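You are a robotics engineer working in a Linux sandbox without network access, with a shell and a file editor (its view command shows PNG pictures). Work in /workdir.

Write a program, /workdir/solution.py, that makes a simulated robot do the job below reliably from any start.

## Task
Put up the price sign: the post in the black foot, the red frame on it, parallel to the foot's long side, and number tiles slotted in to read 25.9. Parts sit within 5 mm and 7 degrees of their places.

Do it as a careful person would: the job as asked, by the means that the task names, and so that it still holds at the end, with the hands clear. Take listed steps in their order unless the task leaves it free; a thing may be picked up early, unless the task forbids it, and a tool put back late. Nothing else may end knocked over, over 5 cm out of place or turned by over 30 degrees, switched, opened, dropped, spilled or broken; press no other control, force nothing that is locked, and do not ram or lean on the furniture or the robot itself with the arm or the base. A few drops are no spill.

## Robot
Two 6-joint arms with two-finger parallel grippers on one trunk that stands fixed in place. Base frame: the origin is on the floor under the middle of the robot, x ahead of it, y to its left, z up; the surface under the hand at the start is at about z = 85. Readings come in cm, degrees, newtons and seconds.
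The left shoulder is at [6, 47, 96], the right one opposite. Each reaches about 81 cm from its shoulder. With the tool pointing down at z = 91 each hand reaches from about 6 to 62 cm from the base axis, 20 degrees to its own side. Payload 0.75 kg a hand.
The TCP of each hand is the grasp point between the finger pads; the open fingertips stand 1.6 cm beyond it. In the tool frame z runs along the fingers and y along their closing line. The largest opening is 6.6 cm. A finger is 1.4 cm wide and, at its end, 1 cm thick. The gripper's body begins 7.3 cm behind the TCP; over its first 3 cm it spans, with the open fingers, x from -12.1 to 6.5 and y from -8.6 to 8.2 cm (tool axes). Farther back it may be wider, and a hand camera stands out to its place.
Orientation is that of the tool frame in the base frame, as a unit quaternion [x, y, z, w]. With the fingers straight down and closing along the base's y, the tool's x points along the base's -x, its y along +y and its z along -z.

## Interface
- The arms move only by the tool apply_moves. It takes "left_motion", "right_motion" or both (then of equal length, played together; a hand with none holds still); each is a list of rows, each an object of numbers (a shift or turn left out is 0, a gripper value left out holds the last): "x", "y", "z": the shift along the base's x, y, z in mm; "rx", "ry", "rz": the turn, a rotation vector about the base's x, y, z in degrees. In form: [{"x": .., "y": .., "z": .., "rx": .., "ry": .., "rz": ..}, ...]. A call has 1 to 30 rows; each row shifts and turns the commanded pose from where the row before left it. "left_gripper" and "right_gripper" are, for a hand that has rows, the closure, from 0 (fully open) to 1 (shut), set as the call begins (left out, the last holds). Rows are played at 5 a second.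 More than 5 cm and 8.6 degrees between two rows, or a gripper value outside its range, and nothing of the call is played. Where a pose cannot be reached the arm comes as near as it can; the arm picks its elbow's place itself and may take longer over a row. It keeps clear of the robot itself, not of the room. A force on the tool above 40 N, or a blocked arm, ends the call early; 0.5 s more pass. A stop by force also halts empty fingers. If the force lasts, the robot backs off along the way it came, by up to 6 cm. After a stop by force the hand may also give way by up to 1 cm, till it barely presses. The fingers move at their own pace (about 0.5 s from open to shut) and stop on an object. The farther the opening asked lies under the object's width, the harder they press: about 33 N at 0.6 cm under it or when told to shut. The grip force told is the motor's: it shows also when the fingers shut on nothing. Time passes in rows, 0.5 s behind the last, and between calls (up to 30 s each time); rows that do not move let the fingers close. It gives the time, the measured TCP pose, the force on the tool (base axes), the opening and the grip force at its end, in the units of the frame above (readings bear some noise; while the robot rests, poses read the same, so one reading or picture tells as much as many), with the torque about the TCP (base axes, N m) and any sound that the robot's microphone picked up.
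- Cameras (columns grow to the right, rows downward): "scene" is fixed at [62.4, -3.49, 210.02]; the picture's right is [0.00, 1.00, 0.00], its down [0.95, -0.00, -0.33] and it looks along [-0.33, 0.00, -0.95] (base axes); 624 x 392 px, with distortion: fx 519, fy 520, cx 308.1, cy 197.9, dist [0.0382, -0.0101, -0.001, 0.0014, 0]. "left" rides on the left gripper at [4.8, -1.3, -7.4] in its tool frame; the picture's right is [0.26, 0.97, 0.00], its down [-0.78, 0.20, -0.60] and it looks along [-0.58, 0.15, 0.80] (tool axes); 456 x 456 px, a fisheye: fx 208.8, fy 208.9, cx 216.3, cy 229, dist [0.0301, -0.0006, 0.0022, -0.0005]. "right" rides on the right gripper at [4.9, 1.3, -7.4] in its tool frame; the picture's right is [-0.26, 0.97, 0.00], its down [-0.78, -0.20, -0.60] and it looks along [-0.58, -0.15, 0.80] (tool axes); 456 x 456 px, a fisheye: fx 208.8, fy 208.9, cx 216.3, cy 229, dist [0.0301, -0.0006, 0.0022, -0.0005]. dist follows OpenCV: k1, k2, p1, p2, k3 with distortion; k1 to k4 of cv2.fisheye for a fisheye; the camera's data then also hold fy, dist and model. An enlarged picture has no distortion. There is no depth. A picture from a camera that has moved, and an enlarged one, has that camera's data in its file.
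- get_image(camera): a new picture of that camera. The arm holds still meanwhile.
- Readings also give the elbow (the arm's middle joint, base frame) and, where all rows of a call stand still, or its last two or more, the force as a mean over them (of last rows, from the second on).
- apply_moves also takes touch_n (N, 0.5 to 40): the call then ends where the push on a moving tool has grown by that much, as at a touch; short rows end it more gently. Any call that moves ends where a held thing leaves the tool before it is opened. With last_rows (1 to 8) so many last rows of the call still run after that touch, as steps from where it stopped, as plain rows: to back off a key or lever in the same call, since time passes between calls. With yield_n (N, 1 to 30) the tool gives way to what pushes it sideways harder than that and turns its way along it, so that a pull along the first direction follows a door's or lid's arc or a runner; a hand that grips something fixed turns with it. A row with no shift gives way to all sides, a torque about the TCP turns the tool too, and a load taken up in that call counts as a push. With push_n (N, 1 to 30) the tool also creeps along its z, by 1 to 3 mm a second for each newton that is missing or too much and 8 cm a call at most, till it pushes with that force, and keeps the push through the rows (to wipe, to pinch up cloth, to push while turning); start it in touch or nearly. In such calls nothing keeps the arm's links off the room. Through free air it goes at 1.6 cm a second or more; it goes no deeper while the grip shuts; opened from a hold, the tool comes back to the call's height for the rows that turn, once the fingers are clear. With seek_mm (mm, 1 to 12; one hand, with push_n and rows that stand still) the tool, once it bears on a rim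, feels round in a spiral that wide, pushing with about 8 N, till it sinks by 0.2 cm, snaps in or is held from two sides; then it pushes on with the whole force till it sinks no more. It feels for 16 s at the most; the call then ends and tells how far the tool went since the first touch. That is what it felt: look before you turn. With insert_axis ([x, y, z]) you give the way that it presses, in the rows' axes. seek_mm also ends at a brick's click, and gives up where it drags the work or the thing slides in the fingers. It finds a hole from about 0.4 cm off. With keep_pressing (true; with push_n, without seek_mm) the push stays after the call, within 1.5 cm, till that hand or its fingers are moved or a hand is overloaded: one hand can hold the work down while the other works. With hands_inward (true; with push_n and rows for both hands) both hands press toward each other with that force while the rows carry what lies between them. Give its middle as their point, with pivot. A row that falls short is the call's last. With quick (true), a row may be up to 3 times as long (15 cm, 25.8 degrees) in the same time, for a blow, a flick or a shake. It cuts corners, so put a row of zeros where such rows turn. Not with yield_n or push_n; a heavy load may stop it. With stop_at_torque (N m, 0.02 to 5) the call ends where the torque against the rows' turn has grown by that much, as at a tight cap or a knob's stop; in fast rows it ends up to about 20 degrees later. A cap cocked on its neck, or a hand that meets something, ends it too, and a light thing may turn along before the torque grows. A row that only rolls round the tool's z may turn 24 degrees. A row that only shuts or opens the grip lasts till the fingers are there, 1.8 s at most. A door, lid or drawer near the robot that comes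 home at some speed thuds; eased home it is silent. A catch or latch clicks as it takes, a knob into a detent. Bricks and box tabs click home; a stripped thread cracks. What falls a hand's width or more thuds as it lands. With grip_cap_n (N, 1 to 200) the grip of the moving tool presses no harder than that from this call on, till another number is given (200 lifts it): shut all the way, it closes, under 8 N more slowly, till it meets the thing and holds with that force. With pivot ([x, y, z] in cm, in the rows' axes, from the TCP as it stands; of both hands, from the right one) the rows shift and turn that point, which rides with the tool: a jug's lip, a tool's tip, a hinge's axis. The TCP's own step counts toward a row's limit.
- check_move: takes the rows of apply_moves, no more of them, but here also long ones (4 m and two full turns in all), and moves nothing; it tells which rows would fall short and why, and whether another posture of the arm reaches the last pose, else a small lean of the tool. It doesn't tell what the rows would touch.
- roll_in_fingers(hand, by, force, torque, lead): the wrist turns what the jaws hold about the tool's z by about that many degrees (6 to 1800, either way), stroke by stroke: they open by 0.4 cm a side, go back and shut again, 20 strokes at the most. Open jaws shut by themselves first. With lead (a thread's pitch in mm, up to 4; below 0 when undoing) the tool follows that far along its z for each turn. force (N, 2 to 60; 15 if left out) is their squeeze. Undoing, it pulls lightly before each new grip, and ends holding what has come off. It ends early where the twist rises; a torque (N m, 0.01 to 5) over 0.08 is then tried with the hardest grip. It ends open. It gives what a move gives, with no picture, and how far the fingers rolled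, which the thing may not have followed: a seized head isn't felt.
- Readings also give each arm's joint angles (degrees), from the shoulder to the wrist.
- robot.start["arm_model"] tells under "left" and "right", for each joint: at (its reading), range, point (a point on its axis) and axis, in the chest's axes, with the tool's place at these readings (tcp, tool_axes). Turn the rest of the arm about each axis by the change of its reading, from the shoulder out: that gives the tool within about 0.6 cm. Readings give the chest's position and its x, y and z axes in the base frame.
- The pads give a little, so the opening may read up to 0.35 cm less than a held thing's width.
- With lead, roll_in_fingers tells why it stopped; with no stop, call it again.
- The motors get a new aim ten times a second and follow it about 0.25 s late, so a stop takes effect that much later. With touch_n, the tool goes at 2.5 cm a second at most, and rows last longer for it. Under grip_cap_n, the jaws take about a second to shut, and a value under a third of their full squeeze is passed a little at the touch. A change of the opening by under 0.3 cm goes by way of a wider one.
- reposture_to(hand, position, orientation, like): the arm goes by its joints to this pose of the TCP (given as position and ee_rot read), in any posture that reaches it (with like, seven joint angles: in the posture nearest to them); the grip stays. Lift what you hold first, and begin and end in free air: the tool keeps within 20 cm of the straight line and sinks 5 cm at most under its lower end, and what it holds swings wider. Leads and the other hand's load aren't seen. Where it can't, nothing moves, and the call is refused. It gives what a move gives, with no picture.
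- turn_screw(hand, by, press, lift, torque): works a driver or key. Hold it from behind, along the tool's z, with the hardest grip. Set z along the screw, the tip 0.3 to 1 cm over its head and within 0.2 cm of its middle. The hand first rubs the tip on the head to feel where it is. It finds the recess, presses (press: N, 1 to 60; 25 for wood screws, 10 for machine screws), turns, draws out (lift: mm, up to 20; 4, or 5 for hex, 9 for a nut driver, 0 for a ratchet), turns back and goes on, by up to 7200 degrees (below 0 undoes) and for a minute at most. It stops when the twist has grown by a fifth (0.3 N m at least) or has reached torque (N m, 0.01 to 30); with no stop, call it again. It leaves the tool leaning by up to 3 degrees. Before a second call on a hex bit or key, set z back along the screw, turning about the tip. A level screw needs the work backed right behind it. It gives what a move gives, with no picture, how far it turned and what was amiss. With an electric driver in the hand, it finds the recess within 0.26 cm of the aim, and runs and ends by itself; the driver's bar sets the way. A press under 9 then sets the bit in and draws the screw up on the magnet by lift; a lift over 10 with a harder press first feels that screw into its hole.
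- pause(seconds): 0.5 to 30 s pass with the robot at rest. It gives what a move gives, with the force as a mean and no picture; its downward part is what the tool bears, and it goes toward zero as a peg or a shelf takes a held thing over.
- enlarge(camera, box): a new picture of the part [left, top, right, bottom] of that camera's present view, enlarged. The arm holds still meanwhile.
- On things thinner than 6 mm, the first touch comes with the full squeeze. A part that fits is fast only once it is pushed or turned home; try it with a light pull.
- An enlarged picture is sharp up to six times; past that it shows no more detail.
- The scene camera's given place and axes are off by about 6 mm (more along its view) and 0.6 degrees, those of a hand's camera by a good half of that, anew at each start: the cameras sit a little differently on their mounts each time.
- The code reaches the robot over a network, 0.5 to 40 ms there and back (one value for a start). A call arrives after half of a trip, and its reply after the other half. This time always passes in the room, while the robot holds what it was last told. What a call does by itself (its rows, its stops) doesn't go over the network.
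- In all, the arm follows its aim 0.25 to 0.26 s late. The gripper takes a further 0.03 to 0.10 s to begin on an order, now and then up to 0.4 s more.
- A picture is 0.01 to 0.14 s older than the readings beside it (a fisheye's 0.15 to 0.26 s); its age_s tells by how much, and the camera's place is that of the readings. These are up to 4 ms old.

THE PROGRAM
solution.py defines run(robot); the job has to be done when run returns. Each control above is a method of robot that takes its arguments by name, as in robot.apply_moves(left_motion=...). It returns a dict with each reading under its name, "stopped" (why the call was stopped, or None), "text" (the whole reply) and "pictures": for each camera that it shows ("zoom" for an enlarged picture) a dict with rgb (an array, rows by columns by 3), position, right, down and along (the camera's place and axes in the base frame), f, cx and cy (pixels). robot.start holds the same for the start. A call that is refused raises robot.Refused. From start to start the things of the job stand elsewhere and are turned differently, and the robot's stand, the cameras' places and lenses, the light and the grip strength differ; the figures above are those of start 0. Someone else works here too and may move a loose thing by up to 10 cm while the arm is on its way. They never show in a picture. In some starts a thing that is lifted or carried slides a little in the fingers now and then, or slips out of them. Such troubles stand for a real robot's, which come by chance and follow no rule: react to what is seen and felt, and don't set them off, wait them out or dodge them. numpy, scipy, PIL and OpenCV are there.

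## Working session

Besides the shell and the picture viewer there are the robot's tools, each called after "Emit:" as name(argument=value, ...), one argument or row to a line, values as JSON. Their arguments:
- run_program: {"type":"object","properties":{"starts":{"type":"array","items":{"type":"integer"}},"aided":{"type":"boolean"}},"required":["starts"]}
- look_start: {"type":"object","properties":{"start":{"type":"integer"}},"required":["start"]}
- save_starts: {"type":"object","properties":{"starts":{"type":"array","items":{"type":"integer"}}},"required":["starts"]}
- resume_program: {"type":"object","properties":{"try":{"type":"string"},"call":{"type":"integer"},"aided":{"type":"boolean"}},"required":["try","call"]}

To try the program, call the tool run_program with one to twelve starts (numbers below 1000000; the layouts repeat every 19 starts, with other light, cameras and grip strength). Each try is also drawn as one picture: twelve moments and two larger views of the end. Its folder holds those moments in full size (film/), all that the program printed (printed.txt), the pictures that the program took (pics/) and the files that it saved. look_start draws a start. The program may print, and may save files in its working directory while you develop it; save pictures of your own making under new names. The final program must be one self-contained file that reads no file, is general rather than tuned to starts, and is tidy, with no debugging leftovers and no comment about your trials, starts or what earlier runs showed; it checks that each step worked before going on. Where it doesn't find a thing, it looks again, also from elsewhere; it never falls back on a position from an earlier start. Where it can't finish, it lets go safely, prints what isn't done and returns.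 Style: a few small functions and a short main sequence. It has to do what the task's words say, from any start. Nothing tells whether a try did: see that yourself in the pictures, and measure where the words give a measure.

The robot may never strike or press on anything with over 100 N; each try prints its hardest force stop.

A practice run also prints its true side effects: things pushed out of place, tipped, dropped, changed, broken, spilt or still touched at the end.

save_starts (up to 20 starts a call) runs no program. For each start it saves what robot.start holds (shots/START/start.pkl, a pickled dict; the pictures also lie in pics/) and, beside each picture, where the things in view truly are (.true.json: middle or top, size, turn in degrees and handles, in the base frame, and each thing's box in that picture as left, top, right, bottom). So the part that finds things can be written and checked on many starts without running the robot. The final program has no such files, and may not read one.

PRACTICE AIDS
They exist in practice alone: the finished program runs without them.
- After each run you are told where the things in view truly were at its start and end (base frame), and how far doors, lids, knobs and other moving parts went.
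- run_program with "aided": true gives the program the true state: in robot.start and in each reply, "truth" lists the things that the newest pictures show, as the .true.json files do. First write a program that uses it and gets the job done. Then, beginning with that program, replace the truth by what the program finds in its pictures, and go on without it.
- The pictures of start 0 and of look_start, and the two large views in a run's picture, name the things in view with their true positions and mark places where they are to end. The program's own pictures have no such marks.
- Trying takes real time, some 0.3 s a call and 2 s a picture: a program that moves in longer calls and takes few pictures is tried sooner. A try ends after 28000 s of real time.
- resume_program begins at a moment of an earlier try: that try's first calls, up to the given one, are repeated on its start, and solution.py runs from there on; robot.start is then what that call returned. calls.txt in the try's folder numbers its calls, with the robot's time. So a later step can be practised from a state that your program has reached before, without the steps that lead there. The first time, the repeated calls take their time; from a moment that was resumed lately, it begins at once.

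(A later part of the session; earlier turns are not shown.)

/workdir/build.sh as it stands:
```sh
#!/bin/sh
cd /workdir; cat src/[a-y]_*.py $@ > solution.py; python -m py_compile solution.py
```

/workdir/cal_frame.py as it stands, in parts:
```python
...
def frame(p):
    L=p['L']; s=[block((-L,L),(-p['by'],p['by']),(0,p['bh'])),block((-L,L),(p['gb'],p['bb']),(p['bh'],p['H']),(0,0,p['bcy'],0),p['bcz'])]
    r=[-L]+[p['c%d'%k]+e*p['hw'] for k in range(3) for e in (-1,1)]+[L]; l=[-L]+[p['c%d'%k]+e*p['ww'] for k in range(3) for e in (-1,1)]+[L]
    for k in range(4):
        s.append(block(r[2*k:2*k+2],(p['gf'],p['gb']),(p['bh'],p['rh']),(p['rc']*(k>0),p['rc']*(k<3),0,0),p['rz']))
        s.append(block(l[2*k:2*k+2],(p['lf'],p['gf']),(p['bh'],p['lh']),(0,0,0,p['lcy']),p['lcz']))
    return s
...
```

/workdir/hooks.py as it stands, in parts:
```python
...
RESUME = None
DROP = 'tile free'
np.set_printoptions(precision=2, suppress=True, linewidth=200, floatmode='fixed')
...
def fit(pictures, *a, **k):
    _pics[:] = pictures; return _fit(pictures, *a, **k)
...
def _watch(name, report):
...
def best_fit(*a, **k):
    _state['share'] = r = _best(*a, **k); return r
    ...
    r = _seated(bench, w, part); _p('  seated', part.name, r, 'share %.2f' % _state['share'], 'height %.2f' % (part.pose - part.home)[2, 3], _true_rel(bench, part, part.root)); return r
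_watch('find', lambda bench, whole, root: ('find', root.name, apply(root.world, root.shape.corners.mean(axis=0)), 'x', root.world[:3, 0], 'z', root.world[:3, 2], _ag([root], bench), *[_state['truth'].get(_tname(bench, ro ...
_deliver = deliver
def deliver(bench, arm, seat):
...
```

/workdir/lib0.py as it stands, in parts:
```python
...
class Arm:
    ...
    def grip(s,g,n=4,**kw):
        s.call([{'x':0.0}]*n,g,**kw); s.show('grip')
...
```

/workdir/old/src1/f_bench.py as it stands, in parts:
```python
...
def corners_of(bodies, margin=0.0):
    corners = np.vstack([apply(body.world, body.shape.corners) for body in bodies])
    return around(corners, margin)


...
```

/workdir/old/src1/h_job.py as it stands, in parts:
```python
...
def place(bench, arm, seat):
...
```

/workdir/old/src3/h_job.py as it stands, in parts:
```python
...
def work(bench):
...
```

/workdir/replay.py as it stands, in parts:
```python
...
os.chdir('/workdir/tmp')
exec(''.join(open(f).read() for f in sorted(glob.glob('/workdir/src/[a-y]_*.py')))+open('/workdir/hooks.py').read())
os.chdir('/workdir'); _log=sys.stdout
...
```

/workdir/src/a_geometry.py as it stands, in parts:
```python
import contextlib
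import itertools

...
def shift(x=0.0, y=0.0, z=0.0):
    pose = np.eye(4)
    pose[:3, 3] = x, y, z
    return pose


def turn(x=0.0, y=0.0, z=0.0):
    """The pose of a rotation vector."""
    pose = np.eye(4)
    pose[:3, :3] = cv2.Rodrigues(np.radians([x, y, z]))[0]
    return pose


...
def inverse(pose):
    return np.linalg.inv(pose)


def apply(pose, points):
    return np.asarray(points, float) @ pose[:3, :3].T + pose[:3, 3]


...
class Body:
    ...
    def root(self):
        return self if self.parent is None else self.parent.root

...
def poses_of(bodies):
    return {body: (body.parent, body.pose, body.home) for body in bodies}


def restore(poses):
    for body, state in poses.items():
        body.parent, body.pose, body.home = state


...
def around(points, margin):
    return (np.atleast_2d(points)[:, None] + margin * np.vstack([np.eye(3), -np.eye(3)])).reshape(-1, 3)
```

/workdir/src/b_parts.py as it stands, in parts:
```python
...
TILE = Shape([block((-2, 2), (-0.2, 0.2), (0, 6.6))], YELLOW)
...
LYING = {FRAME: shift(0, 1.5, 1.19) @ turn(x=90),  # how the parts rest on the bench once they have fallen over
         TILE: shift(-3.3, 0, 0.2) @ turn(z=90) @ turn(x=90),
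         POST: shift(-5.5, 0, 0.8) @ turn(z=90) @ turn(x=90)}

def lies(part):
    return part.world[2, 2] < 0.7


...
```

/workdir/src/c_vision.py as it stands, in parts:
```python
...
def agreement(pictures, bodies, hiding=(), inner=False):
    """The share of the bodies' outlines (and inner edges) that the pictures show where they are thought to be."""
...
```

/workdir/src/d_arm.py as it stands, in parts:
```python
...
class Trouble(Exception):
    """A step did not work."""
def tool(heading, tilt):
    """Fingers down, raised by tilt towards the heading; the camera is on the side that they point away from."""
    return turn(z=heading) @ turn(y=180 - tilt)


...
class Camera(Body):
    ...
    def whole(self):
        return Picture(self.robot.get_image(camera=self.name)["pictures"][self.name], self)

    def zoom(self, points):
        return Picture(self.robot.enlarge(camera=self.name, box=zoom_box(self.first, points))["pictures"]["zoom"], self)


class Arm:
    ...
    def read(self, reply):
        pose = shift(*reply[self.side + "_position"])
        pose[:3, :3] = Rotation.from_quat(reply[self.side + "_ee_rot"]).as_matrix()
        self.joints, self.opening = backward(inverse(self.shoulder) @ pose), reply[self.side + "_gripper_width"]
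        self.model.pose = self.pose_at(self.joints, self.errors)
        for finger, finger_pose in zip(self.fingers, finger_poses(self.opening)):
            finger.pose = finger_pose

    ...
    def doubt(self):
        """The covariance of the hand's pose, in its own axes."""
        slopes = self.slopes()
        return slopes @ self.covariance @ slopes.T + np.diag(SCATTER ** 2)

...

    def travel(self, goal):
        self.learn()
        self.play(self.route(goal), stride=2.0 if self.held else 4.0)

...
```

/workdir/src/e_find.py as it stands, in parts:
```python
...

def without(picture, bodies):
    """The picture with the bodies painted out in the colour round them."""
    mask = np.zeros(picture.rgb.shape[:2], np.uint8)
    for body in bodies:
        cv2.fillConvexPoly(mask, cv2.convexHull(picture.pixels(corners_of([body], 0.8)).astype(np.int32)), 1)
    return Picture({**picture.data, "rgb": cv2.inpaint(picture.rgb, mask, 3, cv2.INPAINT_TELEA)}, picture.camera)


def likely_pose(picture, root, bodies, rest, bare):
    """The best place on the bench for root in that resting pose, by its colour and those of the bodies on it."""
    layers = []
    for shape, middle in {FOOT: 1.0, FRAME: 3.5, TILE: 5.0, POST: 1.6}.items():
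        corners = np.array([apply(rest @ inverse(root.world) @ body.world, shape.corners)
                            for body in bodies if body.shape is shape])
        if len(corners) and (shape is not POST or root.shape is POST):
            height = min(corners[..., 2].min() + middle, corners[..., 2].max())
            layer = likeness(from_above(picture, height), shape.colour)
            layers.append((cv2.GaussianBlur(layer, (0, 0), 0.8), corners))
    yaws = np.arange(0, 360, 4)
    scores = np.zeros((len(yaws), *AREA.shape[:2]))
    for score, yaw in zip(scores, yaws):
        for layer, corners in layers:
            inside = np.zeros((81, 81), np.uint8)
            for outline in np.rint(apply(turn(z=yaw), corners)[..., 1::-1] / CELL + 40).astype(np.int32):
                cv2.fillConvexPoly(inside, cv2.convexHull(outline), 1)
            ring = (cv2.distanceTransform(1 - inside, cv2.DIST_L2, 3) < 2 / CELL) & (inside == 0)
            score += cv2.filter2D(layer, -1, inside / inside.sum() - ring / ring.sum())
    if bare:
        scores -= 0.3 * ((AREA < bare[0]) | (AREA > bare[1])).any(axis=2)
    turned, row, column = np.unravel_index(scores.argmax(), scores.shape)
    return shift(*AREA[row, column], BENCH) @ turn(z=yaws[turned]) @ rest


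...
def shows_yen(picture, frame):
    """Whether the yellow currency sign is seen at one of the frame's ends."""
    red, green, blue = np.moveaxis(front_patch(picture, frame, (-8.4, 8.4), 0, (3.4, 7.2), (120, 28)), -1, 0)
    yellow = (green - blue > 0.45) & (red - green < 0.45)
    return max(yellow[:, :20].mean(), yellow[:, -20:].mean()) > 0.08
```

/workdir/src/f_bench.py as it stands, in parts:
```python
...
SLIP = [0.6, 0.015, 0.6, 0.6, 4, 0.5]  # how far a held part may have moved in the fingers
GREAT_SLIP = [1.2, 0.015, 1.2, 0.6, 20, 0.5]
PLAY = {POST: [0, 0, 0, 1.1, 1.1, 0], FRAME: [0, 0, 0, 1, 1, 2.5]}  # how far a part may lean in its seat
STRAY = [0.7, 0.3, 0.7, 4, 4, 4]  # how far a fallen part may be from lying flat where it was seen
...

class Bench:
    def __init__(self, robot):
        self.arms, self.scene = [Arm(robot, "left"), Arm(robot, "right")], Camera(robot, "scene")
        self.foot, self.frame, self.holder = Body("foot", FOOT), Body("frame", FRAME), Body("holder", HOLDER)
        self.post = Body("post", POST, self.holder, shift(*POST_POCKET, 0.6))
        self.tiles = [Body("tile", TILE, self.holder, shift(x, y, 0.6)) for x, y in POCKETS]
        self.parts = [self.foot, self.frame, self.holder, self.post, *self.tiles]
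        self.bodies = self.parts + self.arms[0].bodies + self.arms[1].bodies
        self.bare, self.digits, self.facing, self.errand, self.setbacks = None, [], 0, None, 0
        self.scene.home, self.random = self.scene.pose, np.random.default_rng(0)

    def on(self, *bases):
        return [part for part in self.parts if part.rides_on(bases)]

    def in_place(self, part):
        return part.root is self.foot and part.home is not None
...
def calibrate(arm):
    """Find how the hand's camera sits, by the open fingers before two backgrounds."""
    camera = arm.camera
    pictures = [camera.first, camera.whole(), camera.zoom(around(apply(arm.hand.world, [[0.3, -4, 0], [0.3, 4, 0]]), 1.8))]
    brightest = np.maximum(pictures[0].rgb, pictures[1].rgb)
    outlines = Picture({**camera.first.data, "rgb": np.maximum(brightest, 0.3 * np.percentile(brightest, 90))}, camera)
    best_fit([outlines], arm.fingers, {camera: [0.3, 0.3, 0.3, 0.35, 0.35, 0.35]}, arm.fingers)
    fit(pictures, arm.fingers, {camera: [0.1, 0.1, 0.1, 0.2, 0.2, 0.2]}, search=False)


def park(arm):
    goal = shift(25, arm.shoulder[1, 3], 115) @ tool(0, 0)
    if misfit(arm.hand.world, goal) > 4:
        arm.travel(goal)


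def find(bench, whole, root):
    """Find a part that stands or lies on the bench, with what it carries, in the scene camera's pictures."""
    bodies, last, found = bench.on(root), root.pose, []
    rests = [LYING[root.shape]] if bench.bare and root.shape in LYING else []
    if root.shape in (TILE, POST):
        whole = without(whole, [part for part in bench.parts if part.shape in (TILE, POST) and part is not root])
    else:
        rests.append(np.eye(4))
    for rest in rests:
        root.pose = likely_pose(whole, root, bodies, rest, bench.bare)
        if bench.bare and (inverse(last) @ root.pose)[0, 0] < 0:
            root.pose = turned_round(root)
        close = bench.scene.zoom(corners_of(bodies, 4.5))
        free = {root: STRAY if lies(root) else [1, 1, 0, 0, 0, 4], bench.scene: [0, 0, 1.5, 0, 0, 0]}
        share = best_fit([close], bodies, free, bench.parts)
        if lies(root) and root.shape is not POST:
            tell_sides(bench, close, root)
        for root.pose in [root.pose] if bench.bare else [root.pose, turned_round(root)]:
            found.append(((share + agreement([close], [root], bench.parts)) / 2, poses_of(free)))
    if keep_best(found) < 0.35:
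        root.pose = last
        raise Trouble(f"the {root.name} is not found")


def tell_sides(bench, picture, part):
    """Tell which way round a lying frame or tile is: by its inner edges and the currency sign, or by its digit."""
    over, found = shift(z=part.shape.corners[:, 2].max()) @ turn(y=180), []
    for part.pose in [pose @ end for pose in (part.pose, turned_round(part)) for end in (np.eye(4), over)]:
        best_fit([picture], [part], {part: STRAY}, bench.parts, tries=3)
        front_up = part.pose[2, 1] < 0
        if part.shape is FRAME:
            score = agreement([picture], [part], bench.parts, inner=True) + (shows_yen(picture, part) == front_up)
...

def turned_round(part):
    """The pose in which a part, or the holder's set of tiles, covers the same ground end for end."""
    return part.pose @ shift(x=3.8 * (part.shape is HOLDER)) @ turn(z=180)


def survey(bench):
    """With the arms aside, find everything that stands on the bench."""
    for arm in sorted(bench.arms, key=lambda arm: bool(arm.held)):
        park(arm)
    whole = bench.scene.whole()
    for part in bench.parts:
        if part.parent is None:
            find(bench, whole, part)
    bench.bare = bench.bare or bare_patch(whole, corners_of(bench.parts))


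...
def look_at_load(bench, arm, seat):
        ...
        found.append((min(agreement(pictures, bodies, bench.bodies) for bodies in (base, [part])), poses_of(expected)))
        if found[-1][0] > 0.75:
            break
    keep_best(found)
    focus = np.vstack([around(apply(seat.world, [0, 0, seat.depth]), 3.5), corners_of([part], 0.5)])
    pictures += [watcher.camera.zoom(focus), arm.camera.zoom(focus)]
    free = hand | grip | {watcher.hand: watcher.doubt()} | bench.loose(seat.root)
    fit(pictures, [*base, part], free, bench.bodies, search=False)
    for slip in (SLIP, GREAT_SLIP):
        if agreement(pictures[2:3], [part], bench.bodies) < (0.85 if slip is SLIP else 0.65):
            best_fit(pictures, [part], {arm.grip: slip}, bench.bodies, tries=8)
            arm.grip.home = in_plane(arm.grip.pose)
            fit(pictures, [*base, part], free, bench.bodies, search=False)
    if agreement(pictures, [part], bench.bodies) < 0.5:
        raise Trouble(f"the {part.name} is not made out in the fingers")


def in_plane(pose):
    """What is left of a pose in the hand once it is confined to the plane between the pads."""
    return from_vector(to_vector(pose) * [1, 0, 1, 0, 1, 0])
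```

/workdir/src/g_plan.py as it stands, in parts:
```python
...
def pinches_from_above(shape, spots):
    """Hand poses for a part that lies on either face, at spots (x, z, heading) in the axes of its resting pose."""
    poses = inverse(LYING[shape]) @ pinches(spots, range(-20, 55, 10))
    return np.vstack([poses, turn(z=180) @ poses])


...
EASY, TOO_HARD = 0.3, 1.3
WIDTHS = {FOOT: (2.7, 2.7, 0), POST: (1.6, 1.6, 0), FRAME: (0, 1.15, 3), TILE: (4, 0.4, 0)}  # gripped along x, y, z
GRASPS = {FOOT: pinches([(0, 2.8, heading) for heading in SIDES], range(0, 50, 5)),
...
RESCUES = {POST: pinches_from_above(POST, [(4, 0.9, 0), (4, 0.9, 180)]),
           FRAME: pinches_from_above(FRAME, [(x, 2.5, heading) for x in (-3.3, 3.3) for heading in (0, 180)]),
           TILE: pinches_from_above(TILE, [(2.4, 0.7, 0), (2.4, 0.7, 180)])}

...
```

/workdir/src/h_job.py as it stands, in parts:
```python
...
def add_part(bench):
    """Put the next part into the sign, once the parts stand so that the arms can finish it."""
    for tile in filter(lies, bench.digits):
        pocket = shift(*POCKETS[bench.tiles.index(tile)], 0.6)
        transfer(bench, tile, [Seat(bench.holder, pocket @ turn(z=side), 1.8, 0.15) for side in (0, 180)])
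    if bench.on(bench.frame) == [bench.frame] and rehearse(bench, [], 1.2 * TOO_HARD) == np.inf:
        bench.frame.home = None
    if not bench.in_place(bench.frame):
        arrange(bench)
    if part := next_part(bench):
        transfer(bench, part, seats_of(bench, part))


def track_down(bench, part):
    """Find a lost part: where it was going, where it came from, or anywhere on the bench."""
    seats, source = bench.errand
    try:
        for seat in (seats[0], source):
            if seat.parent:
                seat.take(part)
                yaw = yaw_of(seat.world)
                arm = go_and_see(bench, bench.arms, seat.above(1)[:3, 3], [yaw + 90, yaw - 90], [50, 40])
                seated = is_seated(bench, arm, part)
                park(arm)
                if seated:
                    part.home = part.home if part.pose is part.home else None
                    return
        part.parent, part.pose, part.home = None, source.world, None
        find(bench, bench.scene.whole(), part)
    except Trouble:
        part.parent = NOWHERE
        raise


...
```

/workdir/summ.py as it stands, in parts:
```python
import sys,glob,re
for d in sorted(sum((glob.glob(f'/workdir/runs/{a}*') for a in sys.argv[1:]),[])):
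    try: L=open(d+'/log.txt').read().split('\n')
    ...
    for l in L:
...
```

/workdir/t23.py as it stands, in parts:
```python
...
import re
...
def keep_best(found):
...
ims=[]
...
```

```bash
cd /workdir && python - <<'E'
p='src/f_bench.py'; s=open(p).read()
a=s.index("    for slip in (SLIP, GREAT_SLIP):"); b=s.index("\n\ndef in_plane")
s=s[:a]+'''    for slip, judges, needed in ((SLIP, pictures[2:3], 0.85), (GREAT_SLIP, pictures, 0.6)):
        if agreement(judges, [part], bench.bodies) < needed:
            best_fit(pictures, [part], {arm.grip: slip}, bench.bodies, tries=8)
            arm.grip.home = in_plane(arm.grip.pose)
            fit(pictures, [*base, part], free, bench.bodies, search=False)
'''+s[b:]
# only the frame and the post are picked up once they lie
a=s.index("def find("); b=s.index("def turned_round")
s=s[:a]+'''def find(bench, whole, root):
    """Find a part that stands or lies on the bench, with what it carries, in the scene camera's pictures."""
    bodies, last, found = bench.on(root), root.pose, []
    rests = [LYING[root.shape]] if bench.bare and root.shape in LYING else []
    for rest in rests + [np.eye(4)] * (root is not bench.post):
        root.pose = likely_pose(whole, root, bodies, rest, bench.bare)
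        if bench.bare and (inverse(last) @ root.pose)[0, 0] < 0:
            root.pose = turned_round(root)
        close = bench.scene.zoom(corners_of(bodies, 4.5))
        free = {root: STRAY if lies(root) else [1, 1, 0, 0, 0, 4], bench.scene: [0, 0, 1.5, 0, 0, 0]}
        share = best_fit([close], bodies, free, bench.parts)
        if root is bench.frame and lies(root):
            tell_sides(close, root)
        for root.pose in [root.pose] if bench.bare else [root.pose, turned_round(root)]:
            found.append(((share + agreement([close], [root], bench.parts)) / 2, poses_of(free)))
    if keep_best(found) < 0.35:
        root.pose = last
        raise Trouble(f"the {root.name} is not found")


def tell_sides(picture, frame):
    """Tell which way round the frame lies, by its inner edges and by the currency sign."""
    found, ends = [], (np.eye(4), shift(z=7.7) @ turn(y=180))
    for frame.pose in [pose @ end for pose in (frame.pose, turned_round(frame)) for end in ends]:
        best_fit([picture], [frame], {frame: STRAY}, [], tries=3)
        face_is_right = shows_yen(picture, frame) == (frame.pose[2, 1] < 0)
        found.append((agreement([picture], [frame], inner=True) + face_is_right, poses_of([frame])))
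    keep_best(found)


'''+s[b:]
open(p,'w').write(s)
p='src/e_find.py'; s=open(p).read()
a=s.index("def without("); b=s.index("def likely_pose")
s=s[:a]+s[b:]
open(p,'w').write(s)
p='src/b_parts.py'; s=open(p).read()
s=s.replace("         TILE: shift(-3.3, 0, 0.2) @ turn(z=90) @ turn(x=90),\n","")
open(p,'w').write(s)
p='src/g_plan.py'; s=open(p).read()
s=s.replace(""" for heading in (0, 180)]),
           TILE: pinches_from_above(TILE, [(2.4, 0.7, 0), (2.4, 0.7, 180)])}""",""" for heading in (0, 180)])}""")
s=s.replace("TILE: (4, 0.4, 0)}","TILE: (0, 0.4, 0)}")
open(p,'w').write(s)
p='src/h_job.py'; s=open(p).read()
a=s.index("    for tile in filter(lies"); b=s.index("    if bench.on(bench.frame) ==")
s=s[:a]+s[b:]
s=s.replace('''        part.parent, part.pose, part.home = None, source.world, None
''','''        if part.shape not in LYING:
            raise Trouble(f"the {part.name} is lost")
        part.parent, part.pose, part.home = None, source.world, None
''')
open(p,'w').write(s)
E
sed -i 's/for run,n in .*/for run,n in (("035_start3",17),("035_start2",17),("035_start7",23),("032_start0",20),("032_start4",26),("032_start4",30),("032_start10",39)):/; s/\[bench.frame\]/[root]/' t23.py && python t23.py | cut -c1-170;  python replay.py 036_start3 24 41 43 | cut -c1-200
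```

```text
[0 0s] TROUBLE the post is not found
[0 0s] s001 find post [ 43.55 -25.37  92.88] x [-0.20 -0.98  0.00] z [0.00 0.00 1.00] 0 [31.9, -0.3, 85.8] 104.0 90
[0 0s] s002 find post [36.35 13.85 85.68] x [ 0.16 -0.99  0.01] z [ 0.99  0.16 -0.01] 97 [34.1, 14.9, 85.8] -82.0 90
[0 0s] s003 find post [41.26 -2.62 85.58] x [-0.10 -0.99  0.03] z [-0.99  0.10 -0.03] 96 [41.4, -2.0, 88.4] -100.0 106
   scores [1.67, 0.83, 0.5, 1.96]
[0 0s] s004 find frame [37.42 29.26 86.47] x [1.00 0.06 0.00] z [-0.06  1.00  0.00] 98 [36.0, 26.8, 86.2] 4.0 90
   scores [0.41, 0.4, 1.43, 2.0]
[0 0s] s005 find frame [39.98 10.73 86.38] x [0.93 0.37 0.01] z [ 0.37 -0.93  0.03] 100 [39.6, 12.7, 86.2] 21.0 90
   scores [1.56, 2.0, 0.4, 0.44]
[0 0s] s006 find frame [40.44  9.68 85.99] x [ 0.94  0.35 -0.01] z [ 0.35 -0.94  0.02] 100 [40.1, 11.6, 86.2] 20.0 90
   scores [1.71, 0.86, 0.58, 2.0]
[0 0s] s007 find frame [36.97 29.98 86.88] x [1.00 0.09 0.01] z [-0.09  1.00 -0.01] 100 [36.1, 29.1, 86.2] 5.0 90
[0 0s] s024 load tile off [-3.27  0.19  4.31 -0.26 39.49  0.07] grip [-1.21 -0.00 -0.07 -0.39 36.22 -0.12] 64/88/84/94 77/94/100/88 true-est [-0.02 -0.06 -0.12] yaw -1 tilts 39 0
[0 0s] s041 load tile off [-0.04 -0.11  3.19 -0.98 16.92 -0.16] grip [ 0.44 -0.00  1.24 -0.15 24.28 -0.25] 63/84/84/90 79/92/91/83 true-est [-0.04  0.06 -0.08] yaw -1 tilts 18 0
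[0 0s] s043 load tile off [-0.06  0.05  0.92 -0.19  3.35  0.93] grip [ 0.74  0.01  0.87  0.25 17.98  0.08] 73/79/40/86 50/90/41/81 true-est [ 0.15  0.09 -0.14] yaw 0 tilts 12 0
```

```bash
cd /workdir && python - <<'E'
p='src/f_bench.py'; s=open(p).read()
s=s.replace("(GREAT_SLIP, pictures, 0.6)","(GREAT_SLIP, pictures, 0.7)")
a=s.index("def find("); b=s.index("def tell_sides")
s=s[:a]+'''def find(bench, whole, root, doubt):
    """Whether a picture shows a part, with what it carries, on the bench; doubt is that of the camera's place."""
    bodies, before, found = bench.on(root), poses_of([root, *doubt]), []
    heading = root.pose[:3, 0]
    rests = [LYING[root.shape]] if bench.bare and root.shape in LYING else []
    for rest in rests + [np.eye(4)] * (root is not bench.post):
        restore(before)
        root.pose = likely_pose(whole, root, bodies, rest, bench.bare)
        if bench.bare and root.pose[:3, 0] @ heading < 0:
            root.pose = turned_round(root)
        close = whole.camera.zoom(corners_of(bodies, 4.5))
        share = best_fit([close], bodies, {root: STRAY if lies(root) else [1, 1, 0, 0, 0, 4], **doubt}, bench.bodies)
        if root is bench.frame and lies(root):
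            tell_sides(close, root)
        for root.pose in [root.pose] if bench.bare else [root.pose, turned_round(root)]:
            found.append(((share + agreement([close], [root], bench.bodies)) / 2, poses_of(before)))
    return keep_best([*found, (0.5, before)]) > 0.5


def search(bench, whole, root):
    """Find a part in the scene camera's picture or else from one hand after the other, held over the bench."""
    if find(bench, whole, root, {bench.scene: [0, 0, 1.5, 0, 0, 0]}):
        return
    for arm in bench.arms:
        arm.travel(shift(27, arm.shoulder[1, 3] / 3, 113) @ tool(0, 20))
        arm.rest()
        found = find(bench, arm.camera.whole(), root, {arm.hand: arm.doubt()})
        park(arm)
        if found:
            return
    raise Trouble(f"the {root.name} is not found")


'''+s[b:]
s=s.replace("            find(bench, whole, part)","            search(bench, whole, part)")
open(p,'w').write(s)
p='src/h_job.py'; s=open(p).read()
s=s.replace("find(bench, bench.scene.whole(), part)","search(bench, bench.scene.whole(), part)")
open(p,'w').write(s)
s=open('hooks.py').read()
s=s.replace("_watch('find', lambda bench, whole, root: ('find', root.name,","_watch('find', lambda bench, whole, root, doubt: ('find', root.name, whole.camera.name,")
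s=s.replace("DROP = 'tile free'","DROP = None\nBLIND = True")
s=s.replace("_deliver = deliver","""_find = find
def find(bench, whole, root, doubt):
    blind = ['foot', 'frame', 'holder'][int(abs(bench.scene.home[0, 3]) * 100) % 3]
    if BLIND and whole.camera is bench.scene and root.name == blind: return False
    return _find(bench, whole, root, doubt)
_deliver = deliver""")
open('hooks.py','w').write(s)
E
cat t_find.py | head -30; ls shots | tr '\n' ' '
```

```text
from devlib import *
def cases():
    for i in (1,2,3,5,7,8,9,10,11):
        D=pickle.load(open(f'runs/013_start{i}/d.pkl','rb')); yield f'p{i}',D['scene'],D['P'],D
    for i in SHOTS:
        yield i,pickle.load(open(f'shots/{i}/start.pkl','rb'))['pictures']['scene'],truth(i),None
for i,d,T,D in cases():
    cam=Body('c',pose=camera_pose(d)); pic=Picture(d,cam)
    foot,frame,holder=Body('f',FOOT),Body('f',FRAME),Body('h',HOLDER)
    tiles=[Body('t',TILE,holder,shift(x,y,0.6)) for x,y in POCKETS]; post=Body('p',POST,holder,shift(*POST_POCKET,0.6))
    T['tile holder']=T['sign post']@inverse(post.pose)
    out=[];t0=time.time()
    for root,bs,n in ((foot,[foot],'sign foot'),(frame,[frame],'price frame'),(holder,[holder,post,*tiles],'tile holder')):
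        P=likely_pose(pic,root,bs)
        tr=T[n]
        if root is holder and abs(wrap(yaw_of(P)-yaw_of(tr)))>90: P=P@shift(x=3.8)@turn(z=180)
        if root is frame and abs(wrap(yaw_of(P)-yaw_of(tr)))>90: P=P@turn(z=180)
        err=lambda P:'%5.1f %5.1f %4.0f'%(*(P-tr)[:2,3],wrap(2*(yaw_of(P)-yaw_of(tr)))/2)
        out.append(err(P))
        if D:
            z=[Picture(D[n],cam)]; ag=[]
            for Q in ([P@shift(x=3.8*(root is holder))@turn(z=180)] if root is not foot else [])+[P]:
                root.pose=Q; fit(z,bs,{root:[1,1,0,0,0,4]}); ag.append(agreement(z,root,bs))
            out[-1]+=' > '+err(root.pose)+' '+'/'.join('%.2f'%a for a in ag)
    print(i,' | '.join(out),'%.1fs'%(time.time()-t0))
0 1 10 1000 1001 11 12 13 14 15 16 17 18 19 2 20 3 33 35 38 4 5 57 6 7 8 9 
```

```bash
cd /workdir && python - <<'E'
p='src/f_bench.py'; s=open(p).read()
a=s.index("def find("); b=s.index("def tell_sides")
s=s[:a]+'''def find(bench, whole, root):
    """Find a part, with what it carries, on the bench in a camera's picture; tell whether it is there."""
    bodies, before, heading, found = bench.on(root), poses_of([root, bench.scene]), root.pose[:3, 0], []
    rests = [LYING[root.shape]] if bench.bare and root.shape in LYING else []
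    for rest in rests + [np.eye(4)] * (root is not bench.post):
        restore(before)
        root.pose = likely_pose(whole, root, bodies, rest, bench.bare)
        if bench.bare and root.pose[:3, 0] @ heading < 0:
            root.pose = turned_round(root)
        close = whole.camera.zoom(corners_of(bodies, 4.5))
        free = {root: STRAY if lies(root) else [1, 1, 0, 0, 0, 4], bench.scene: [0, 0, 1.5, 0, 0, 0]}
        share = best_fit([close], bodies, free, bench.bodies)
        if root is bench.frame and lies(root):
            tell_sides(close, root)
        for root.pose in [root.pose] if bench.bare else [root.pose, turned_round(root)]:
            found.append(((share + agreement([close], [root], bench.bodies)) / 2, poses_of(free)))
    return keep_best([*found, (0.45, before)]) > 0.45


def search(bench, root):
    """Look for a part from one hand after the other, held over the bench."""
    others = [part for part in bench.parts if part.root in bench.parts and part.root is not root]
    for arm in bench.arms:
        arm.travel(shift(27, arm.shoulder[1, 3] / 3, 113) @ tool(0, 20))
        arm.rest()
        whole = arm.camera.whole()
        best_fit([whole], others, {arm.hand: arm.doubt()}, bench.bodies)
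        found = find(bench, whole, root)
        park(arm)
        if found:
            return
    raise Trouble(f"the {root.name} is not found")


'''+s[b:]
s=s.replace("""    for part in bench.parts:
        if part.parent is None:
            search(bench, whole, part)
""","""    for part in [part for part in bench.parts if part.parent is None and not find(bench, whole, part)]:
        search(bench, part)
""")
open(p,'w').write(s)
p='src/h_job.py'; s=open(p).read()
s=s.replace("search(bench, bench.scene.whole(), part)","if not find(bench, bench.scene.whole(), part):\n            search(bench, part)")
open(p,'w').write(s)
s=open('hooks.py').read()
s=s.replace("whole, root, doubt","whole, root")
open('hooks.py','w').write(s)
E
./build.sh hooks.py && python -c "import solution" && rm -f log.txt; awk 'length>120' src/*.py; python -m pyflakes solution.py 2>/dev/null | head
```

```text
            rows += [dict(zip(("x", "y", "z", "rx", "ry", "rz"), (step * [10, 10, 10, 1, 1, 1] / count).tolist()))] * count
    pictures = [camera.first, camera.whole(), camera.zoom(around(apply(arm.hand.world, [[0.3, -4, 0], [0.3, 4, 0]]), 1.8))]
    """Whether the arm's camera shows the part on its seat; if it is not all the way home, it is left where it is seen."""
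```

Emit:
run_program(
  starts=[112,113,114,115],
  aided=true,
)

```text
start 112: the program ran to its end; ended at 620 s after 293 calls; force stops 0; side effects: none; picture: runs/037_start112/film.png
truly, at the start (base frame, cm): sign foot middle [37.8, 0.6, 86.9], turned -6.0 degrees; sign post middle [44.9, -12.6, 91.1], turned -103.0 degrees; price frame middle [37.1, 14.8, 88.8], turned -177.0 degrees; number two tile middle [38.2, -29.5, 88.9], turned -103.0 degrees; number five tile middle [46.4, -18.7, 88.9], turned -103.0 degrees; number nine tile middle [43.6, -30.8, 88.9], turned -103.0 degrees; number eight tile middle [40.9, -17.4, 88.9], turned -103.0 degrees; power switch middle [52.7, 25.5, 90.0], turned to 10.0 degrees (shut -10.0, open 10.0); clear key middle [57.5, 23.0, 89.9], slid to -0.0 (shut 0.0, open 0.3); number one tile middle [39.5, -23.5, 88.9], turned -103.0 degrees; print key middle [57.5, 28.0, 89.9], slid to -0.0 (shut 0.0, open 0.3); tile holder middle [42.7, -22.2, 86.2], turned -103.0 degrees; right-foot black cat slipper middle [67.0, -68.5, 89.4], turned -88.0 degrees; number four tile middle [45.0, -24.7, 88.9], turned -103.0 degrees; left-foot black cat slipper middle [67.0, -80.3, 89.4], turned -91.0 degrees; right bench drawer middle [42.2, -63.9, 69.1], slid to 0.0 (shut 0.0, open 38.0)
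truly, at the end (base frame, cm): sign foot middle [34.7, -1.6, 86.9], turned 7.0 degrees; sign post middle [34.7, -1.6, 91.7], turned 7.0 degrees; price frame middle [34.7, -1.6, 98.6], turned -173.0 degrees; number two tile middle [37.9, -1.2, 101.1], turned -173.0 degrees; number five tile middle [33.6, -1.8, 101.1], turned -173.0 degrees; number nine tile middle [28.5, -2.4, 101.1], turned -173.0 degrees; number one tile middle [39.3, -23.5, 88.9], turned -103.0 degrees; number four tile middle [44.8, -24.8, 88.9], turned -103.0 degrees; tile holder middle [42.5, -22.2, 86.2], turned -103.0 degrees; power switch middle [52.7, 25.5, 90.0], turned to 10.0 degrees (shut -10.0, open 10.0); number eight tile middle [40.7, -17.5, 88.9], turned -103.0 degrees; print key middle [57.5, 28.0, 89.9], slid to -0.0 (shut 0.0, open 0.3)
truly, parts that move: power switch turns from -10 (shut) to 10 (open) degrees: 10 at the start, 10 to 10 on the way, 10 at the end; clear key slides from 0 (shut) to 3 (open) mm: -0 at the start, -0 to -0 on the way, -0 at the end; print key slides from 0 (shut) to 3 (open) mm: -0 at the start, -0 to -0 on the way, -0 at the end; right bench drawer slides from 0 (shut) to 380 (open) mm: 0 at the start, 0 to 0 on the way, 0 at the end; left bench drawer slides from 0 (shut) to 380 (open) mm: 0 at the start, 0 to 0 on the way, 0 at the end; printer lid turns from 0 (shut) to 105 (open) degrees: -0 at the start, -0 to -0 on the way, -0 at the end

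start 113: the program ran to its end; ended at 632 s after 286 calls; force stops 0; side effects: none; picture: runs/037_start113/film.png
truly, at the start (base frame, cm): sign foot middle [37.0, 1.0, 86.9], turned -178.0 degrees; sign post middle [37.4, -13.1, 91.1], turned -83.0 degrees; price frame middle [38.7, 25.2, 88.8], turned -162.0 degrees; number two tile middle [37.0, -31.3, 88.9], turned -83.0 degrees; number five tile middle [40.9, -18.2, 88.9], turned -83.0 degrees; number nine tile middle [42.6, -30.5, 88.9], turned -83.0 degrees; number eight tile middle [35.4, -19.0, 88.9], turned -83.0 degrees; number one tile middle [36.2, -25.1, 88.9], turned -83.0 degrees; number four tile middle [41.7, -24.4, 88.9], turned -83.0 degrees; tile holder middle [38.7, -22.8, 86.2], turned -83.0 degrees; power switch middle [52.7, 25.5, 90.0], turned to 10.0 degrees (shut -10.0, open 10.0); clear key middle [57.5, 23.0, 89.9], slid to -0.0 (shut 0.0, open 0.3); print key middle [57.5, 28.0, 89.9], slid to -0.0 (shut 0.0, open 0.3); left bench drawer middle [42.2, -16.2, 69.1], slid to 0.0 (shut 0.0, open 38.0); price station middle [66.5, 16.5, 95.7], turned -90.0 degrees; right-foot cream plush mule middle [67.0, -12.6, 88.8], turned -87.0 degrees
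truly, at the end (base frame, cm): sign foot middle [37.8, -2.8, 86.9], turned -177.0 degrees; sign post middle [37.8, -2.8, 91.7], turned 3.0 degrees; price frame middle [37.7, -2.9, 98.6], turned -177.0 degrees; number two tile middle [41.0, -2.7, 101.1], turned -177.0 degrees; number five tile middle [36.7, -2.9, 101.1], turned -177.0 degrees; number nine tile middle [31.5, -3.2, 101.1], turned -177.0 degrees; number one tile middle [36.1, -25.2, 88.9], turned -82.0 degrees; number four tile middle [41.6, -24.4, 88.9], turned -82.0 degrees; number eight tile middle [35.2, -19.0, 88.9], turned -83.0 degrees; tile holder middle [38.6, -22.8, 86.2], turned -82.0 degrees; power switch middle [52.7, 25.5, 90.0], turned to 10.0 degrees (shut -10.0, open 10.0)
truly, parts that move: power switch turns from -10 (shut) to 10 (open) degrees: 10 at the start, 10 to 10 on the way, 10 at the end; clear key slides from 0 (shut) to 3 (open) mm: -0 at the start, -0 to -0 on the way, -0 at the end; print key slides from 0 (shut) to 3 (open) mm: -0 at the start, -0 to -0 on the way, -0 at the end; left bench drawer slides from 0 (shut) to 380 (open) mm: 0 at the start, 0 to 0 on the way, 0 at the end; printer lid turns from 0 (shut) to 105 (open) degrees: -0 at the start, -0 to -0 on the way, -0 at the end

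start 114: the program ran to its end; ended at 519 s after 254 calls; force stops 0; side effects: none; picture: runs/037_start114/film.png
truly, at the start (base frame, cm): sign foot middle [33.4, 2.4, 86.9], turned 90.0 degrees; sign post middle [31.7, -12.1, 91.1], turned -72.0 degrees; price frame middle [36.3, 19.0, 88.8], turned 3.0 degrees; number two tile middle [34.5, -30.1, 88.9], turned -72.0 degrees; number five tile middle [36.0, -16.6, 88.9], turned -72.0 degrees; number nine tile middle [39.8, -28.4, 88.9], turned -72.0 degrees; number eight tile middle [30.7, -18.3, 88.9], turned -72.0 degrees; number one tile middle [32.6, -24.2, 88.9], turned -72.0 degrees; number four tile middle [37.9, -22.5, 88.9], turned -72.0 degrees; tile holder middle [34.7, -21.4, 86.2], turned -72.0 degrees; power switch middle [52.7, 20.5, 90.0], turned to 10.0 degrees (shut -10.0, open 10.0); clear key middle [57.5, 18.0, 89.9], slid to -0.0 (shut 0.0, open 0.3); print key middle [57.5, 23.0, 89.9], slid to -0.0 (shut 0.0, open 0.3); left bench drawer middle [42.2, -21.2, 69.1], slid to 0.0 (shut 0.0, open 38.0)
truly, at the end (base frame, cm): sign foot middle [33.4, 2.4, 86.9], turned 90.0 degrees; sign post middle [33.4, 2.4, 91.7], turned 0.0 degrees; price frame middle [33.4, 2.3, 98.6], turned -90.0 degrees; number two tile middle [33.4, 5.6, 101.1], turned -90.0 degrees; number five tile middle [33.3, 1.2, 101.1], turned -90.0 degrees; number nine tile middle [33.3, -3.9, 101.1], turned -90.0 degrees; number one tile middle [32.4, -24.3, 88.9], turned -72.0 degrees; number four tile middle [37.8, -22.6, 88.9], turned -72.0 degrees; number eight tile middle [30.5, -18.4, 88.9], turned -72.0 degrees; tile holder middle [34.5, -21.5, 86.2], turned -72.0 degrees
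truly, parts that move: power switch turns from -10 (shut) to 10 (open) degrees: 10 at the start, 10 to 10 on the way, 10 at the end; clear key slides from 0 (shut) to 3 (open) mm: -0 at the start, -0 to -0 on the way, -0 at the end; print key slides from 0 (shut) to 3 (open) mm: -0 at the start, -0 to -0 on the way, -0 at the end; left bench drawer slides from 0 (shut) to 380 (open) mm: 0 at the start, 0 to 0 on the way, 0 at the end; printer lid turns from 0 (shut) to 105 (open) degrees: -0 at the start, -0 to -0 on the way, -0 at the end

start 115: the program ran to its end; ended at 597 s after 290 calls; force stops 0; side effects: none; picture: runs/037_start115/film.png
truly, at the start (base frame, cm): sign foot middle [39.3, -0.8, 86.9], turned 47.0 degrees; sign post middle [31.0, -16.5, 91.1], turned -85.0 degrees; price frame middle [39.1, 18.7, 88.8], turned -80.0 degrees; number two tile middle [29.6, -34.7, 88.9], turned -85.0 degrees; number five tile middle [34.2, -21.9, 88.9], turned -85.0 degrees; number nine tile middle [35.2, -34.2, 88.9], turned -85.0 degrees; number eight tile middle [28.6, -22.3, 88.9], turned -85.0 degrees; number four tile middle [34.7, -28.0, 88.9], turned -85.0 degrees; number one tile middle [29.1, -28.5, 88.9], turned -85.0 degrees; tile holder middle [31.8, -26.3, 86.2], turned -85.0 degrees; power switch middle [52.7, 20.5, 90.0], turned to 10.0 degrees (shut -10.0, open 10.0); clear key middle [57.5, 18.0, 89.9], slid to -0.0 (shut 0.0, open 0.3); print key middle [57.5, 23.0, 89.9], slid to -0.0 (shut 0.0, open 0.3); right-foot cream plush mule middle [67.0, -17.6, 88.8], turned -87.0 degrees; left bench drawer middle [42.2, -21.2, 69.1], slid to 0.0 (shut 0.0, open 38.0); price station middle [66.5, 11.5, 95.7],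 turned -90.0 degrees
truly, at the end (base frame, cm): sign foot middle [39.1, -0.8, 86.9], turned 73.0 degrees; sign post middle [39.1, -0.8, 91.7], turned -17.0 degrees; price frame middle [39.0, -0.9, 98.6], turned -107.0 degrees; number two tile middle [40.0, 2.2, 101.1], turned -107.0 degrees; number five tile middle [38.7, -1.9, 101.1], turned -107.0 degrees; number nine tile middle [37.2, -6.9, 101.1], turned -107.0 degrees; number one tile middle [29.0, -28.5, 88.9], turned -85.0 degrees; number four tile middle [34.6, -28.1, 88.9], turned -85.0 degrees; number eight tile middle [28.6, -22.3, 88.9], turned -86.0 degrees; tile holder middle [31.7, -26.3, 86.2], turned -86.0 degrees
truly, parts that move: power switch turns from -10 (shut) to 10 (open) degrees: 10 at the start, 10 to 10 on the way, 10 at the end; clear key slides from 0 (shut) to 3 (open) mm: -0 at the start, -0 to -0 on the way, -0 at the end; print key slides from 0 (shut) to 3 (open) mm: -0 at the start, -0 to -0 on the way, -0 at the end; left bench drawer slides from 0 (shut) to 380 (open) mm: 0 at the start, 0 to 0 on the way, 0 at the end; printer lid turns from 0 (shut) to 105 (open) degrees: -0 at the start, -0 to -0 on the way, -0 at the end; right bench drawer slides from 0 (shut) to 380 (open) mm: 0 at the start, 0 to 0 on the way, 0 at the end
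```

```bash
cd /workdir && python summ.py 037 | cut -c1-190; grep -hE "find \w+ (left|right)" runs/037*/log.txt | cut -c1-170; grep -h "seated" runs/037*/log.txt | awk '{printf "%s ", $7}'
```

```text
037_start112 presses 5 loads 10 [293 620s] END cpu 99
    [43 92s] PLAN 180 [('foot', [-3.0, -2.0], 13)] 2s
    [138 300s] s024 load frame off [ 0.41  0.06  3.00  0.21  0.38 -1.73] grip [ 0.06  0.03 -0.05  1.05 -0.69 -0.51] 86/5/82/63 96/92/100/93 true-est [ 0.01 -0.11 -0.05] yaw -0 tilts 0 0
    [147 314s] s025 load frame off [-0.10  0.05  1.22 -0.64 -0.01 -0.08] grip [ 0.07  0.03 -0.04  1.06 -0.59 -0.39] 90/35/83/69 96/91/100/93 true-est [-0.01 -0.02 -0.17] yaw 0 tilts 0 0
    [188 399s] s030 load tile off [ 0.06 -0.12  1.04 -0.26  0.34 -0.23] grip [ 0.00 -0.03 -0.00 -0.16  0.62 -0.12] 94/53/27/65 91/96/98/100 true-est [-0.01  0.03  0.05] yaw 0 tilts 0 0
037_start113 presses 5 loads 10 [286 632s] END cpu 110
    [38 78s] PLAN 0 [('foot', [0.0, -4.0], 0)] 1s
    [130 286s] s022 load frame off [ 0.22 -0.08  3.19 -0.29 -0.78 -1.92] grip [ 0.02  0.05  0.03  1.20 -0.19  0.18] 88/0/92/69 93/79/98/75 true-est [ 0.06 -0.15 -0.14] yaw -0 tilts 1 0
    [136 293s] s023 load frame off [-0.12 -0.11  0.91 -0.39  0.08  0.75] grip [ 0.08  0.03 -0.11  0.96 -0.25  0.37] 93/30/92/81 97/64/89/63 true-est [ 0.08 -0.19 -0.16] yaw 0 tilts 1 0
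037_start114 presses 5 loads 10 [254 519s] END cpu 82
    [144 295s] s022 load tile off [ 0.06 -0.06  3.15 -2.20 -1.26  1.66] grip [ 0.32 -0.00  0.47 -0.87  0.66 -0.26] 74/74/85/85 88/82/99/91 true-est [-0.06 -0.09  0.01] yaw 0 tilts 3 0
037_start115 presses 5 loads 10 [290 597s] END cpu 96
    [41 84s] PLAN 180 [('foot', [0.0, 0.0], 26)] 2s
    [288 584s]   seated tile True share 0.96 height 0.00 true-est [-0.24  0.20 -0.07] yaw 1 tilts 0 0
[9 20s] s003 find holder left [ 0.19 -0.00  1.36] x [1.00 0.00 0.00] z [0.00 0.00 1.00] 0 [42.7, -22.2, 86.2] -103.0 0
[14 35s] s004 find holder right [ 41.54 -22.20  86.36] x [-0.22 -0.98  0.00] z [0.00 0.00 1.00] 92 [42.7, -22.2, 86.2] -103.0 0
[68 146s] s015 find holder left [ 41.54 -22.20  86.36] x [-0.22 -0.98  0.00] z [0.00 0.00 1.00] 72 [42.7, -22.2, 86.2] -103.0 0
[73 159s] s016 find holder right [ 41.45 -22.17  86.36] x [-0.22 -0.97  0.00] z [0.00 0.00 1.00] 88 [42.7, -22.2, 86.2] -103.0 0
[9 20s] s003 find holder left [ 38.08 -24.74  86.36] x [ 0.12 -0.99  0.00] z [0.00 0.00 1.00] 97 [38.7, -22.8, 86.2] -83.0 0
[63 134s] s014 find holder left [ 37.94 -24.37  86.36] x [ 0.12 -0.99  0.00] z [0.00 0.00 1.00] 52 [38.7, -22.8, 86.2] -83.0 0
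[9 20s] s003 find frame left [36.29 18.68 90.58] x [1.00 0.05 0.00] z [0.00 0.00 1.00] 52 [36.3, 19.0, 88.8] 3.0 0
[9 22s] s003 find foot left [38.88 -0.00 87.08] x [0.68 0.74 0.00] z [0.00 0.00 1.00] 88 [39.3, -0.8, 86.9] 47.0 0
[66 136s] s015 find foot left [38.69 -0.10 87.08] x [0.28 0.96 0.00] z [0.00 0.00 1.00] 95 [39.1, -0.8, 86.9] 73.0 0
0.95 0.95 1.00 1.00 1.00 0.84 0.99 0.95 0.94 0.96 0.95 0.98 0.97 1.00 1.00 0.90 1.00 0.95 0.91 0.96 
```

```bash
cd /workdir && python - <<'E'
def sub(p,*pairs):
    s=open(p).read()
    for a,b in pairs:
        assert a in s,(p,a)
        s=s.replace(a,b)
    open(p,'w').write(s)
sub('src/a_geometry.py',("import contextlib\n",'''"""Put up the price sign: the post in the foot, the frame on the post, then the tiles that read 25.9.

The parts are found by fitting their shapes to the edges in the pictures. One hand carries a part while the other
hand's camera watches it over its seat; every step is checked by a look and taken again if it did not work.
"""
import contextlib
'''))
sub('src/d_arm.py',('''            rows += [dict(zip(("x", "y", "z", "rx", "ry", "rz"), (step * [10, 10, 10, 1, 1, 1] / count).tolist()))] * count
''','''            row = np.r_[10 * step[:3], step[3:]] / count
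            rows += [dict(zip(("x", "y", "z", "rx", "ry", "rz"), row.tolist()))] * count
'''),('''    def travel(self, goal):
''','''    def travel(self, goal):
'''))
sub('src/f_bench.py',('''    camera = arm.camera
    pictures = [camera.first, camera.whole(), camera.zoom(around(apply(arm.hand.world, [[0.3, -4, 0], [0.3, 4, 0]]), 1.8))]
''','''    camera, tips = arm.camera, apply(arm.hand.world, [[0.3, -4, 0], [0.3, 4, 0]])
    pictures = [camera.first, camera.whole(), camera.zoom(around(tips, 1.8))]
'''),('''class Bench:
    def __init__''','''class Bench:
    """The arms and the parts, as far as they are known.

    bare is the free patch of the bench, digits are the price's tiles, facing is the frame's turn on the foot,
    and errand holds the seats that the part in hand may go to and the one that it came from.
    """

    def __init__'''),("GREAT_SLIP = [1.2, 0.015, 1.2, 0.6, 20, 0.5]\n","GREAT_SLIP = [1.2, 0.015, 1.2, 0.6, 20, 0.5]  # the same, after a knock\n"))
sub('src/h_job.py',('''"""Whether the arm's camera shows the part on its seat; if it is not all the way home, it is left where it is seen."""''','''"""Whether the arm's camera shows the part on its seat; if it stands proud, it keeps the pose that is seen."""'''))
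sub('hooks.py',("BLIND = True","BLIND = False"))
E
./build.sh hooks.py && python -c "import solution" && rm -f log.txt; awk 'length>120' src/*.py; cat src/[a-y]_*.py > tmp/plain.py; python - <<'E'
import ast,re
s=open('/workdir/tmp/plain.py').read(); t=ast.parse(s)
names=[n.name for n in ast.walk(t) if isinstance(n,(ast.FunctionDef,ast.ClassDef))]+[x.id for n in t.body if isinstance(n,ast.Assign) for tg in n.targets for x in ast.walk(tg) if isinstance(x,ast.Name)]
print([n for n in names if len(re.findall(r'\b'+n+r'\b',s))<2], s.count('\n'))
E
cp -r src old/src7
```

```text
[] 1448
```

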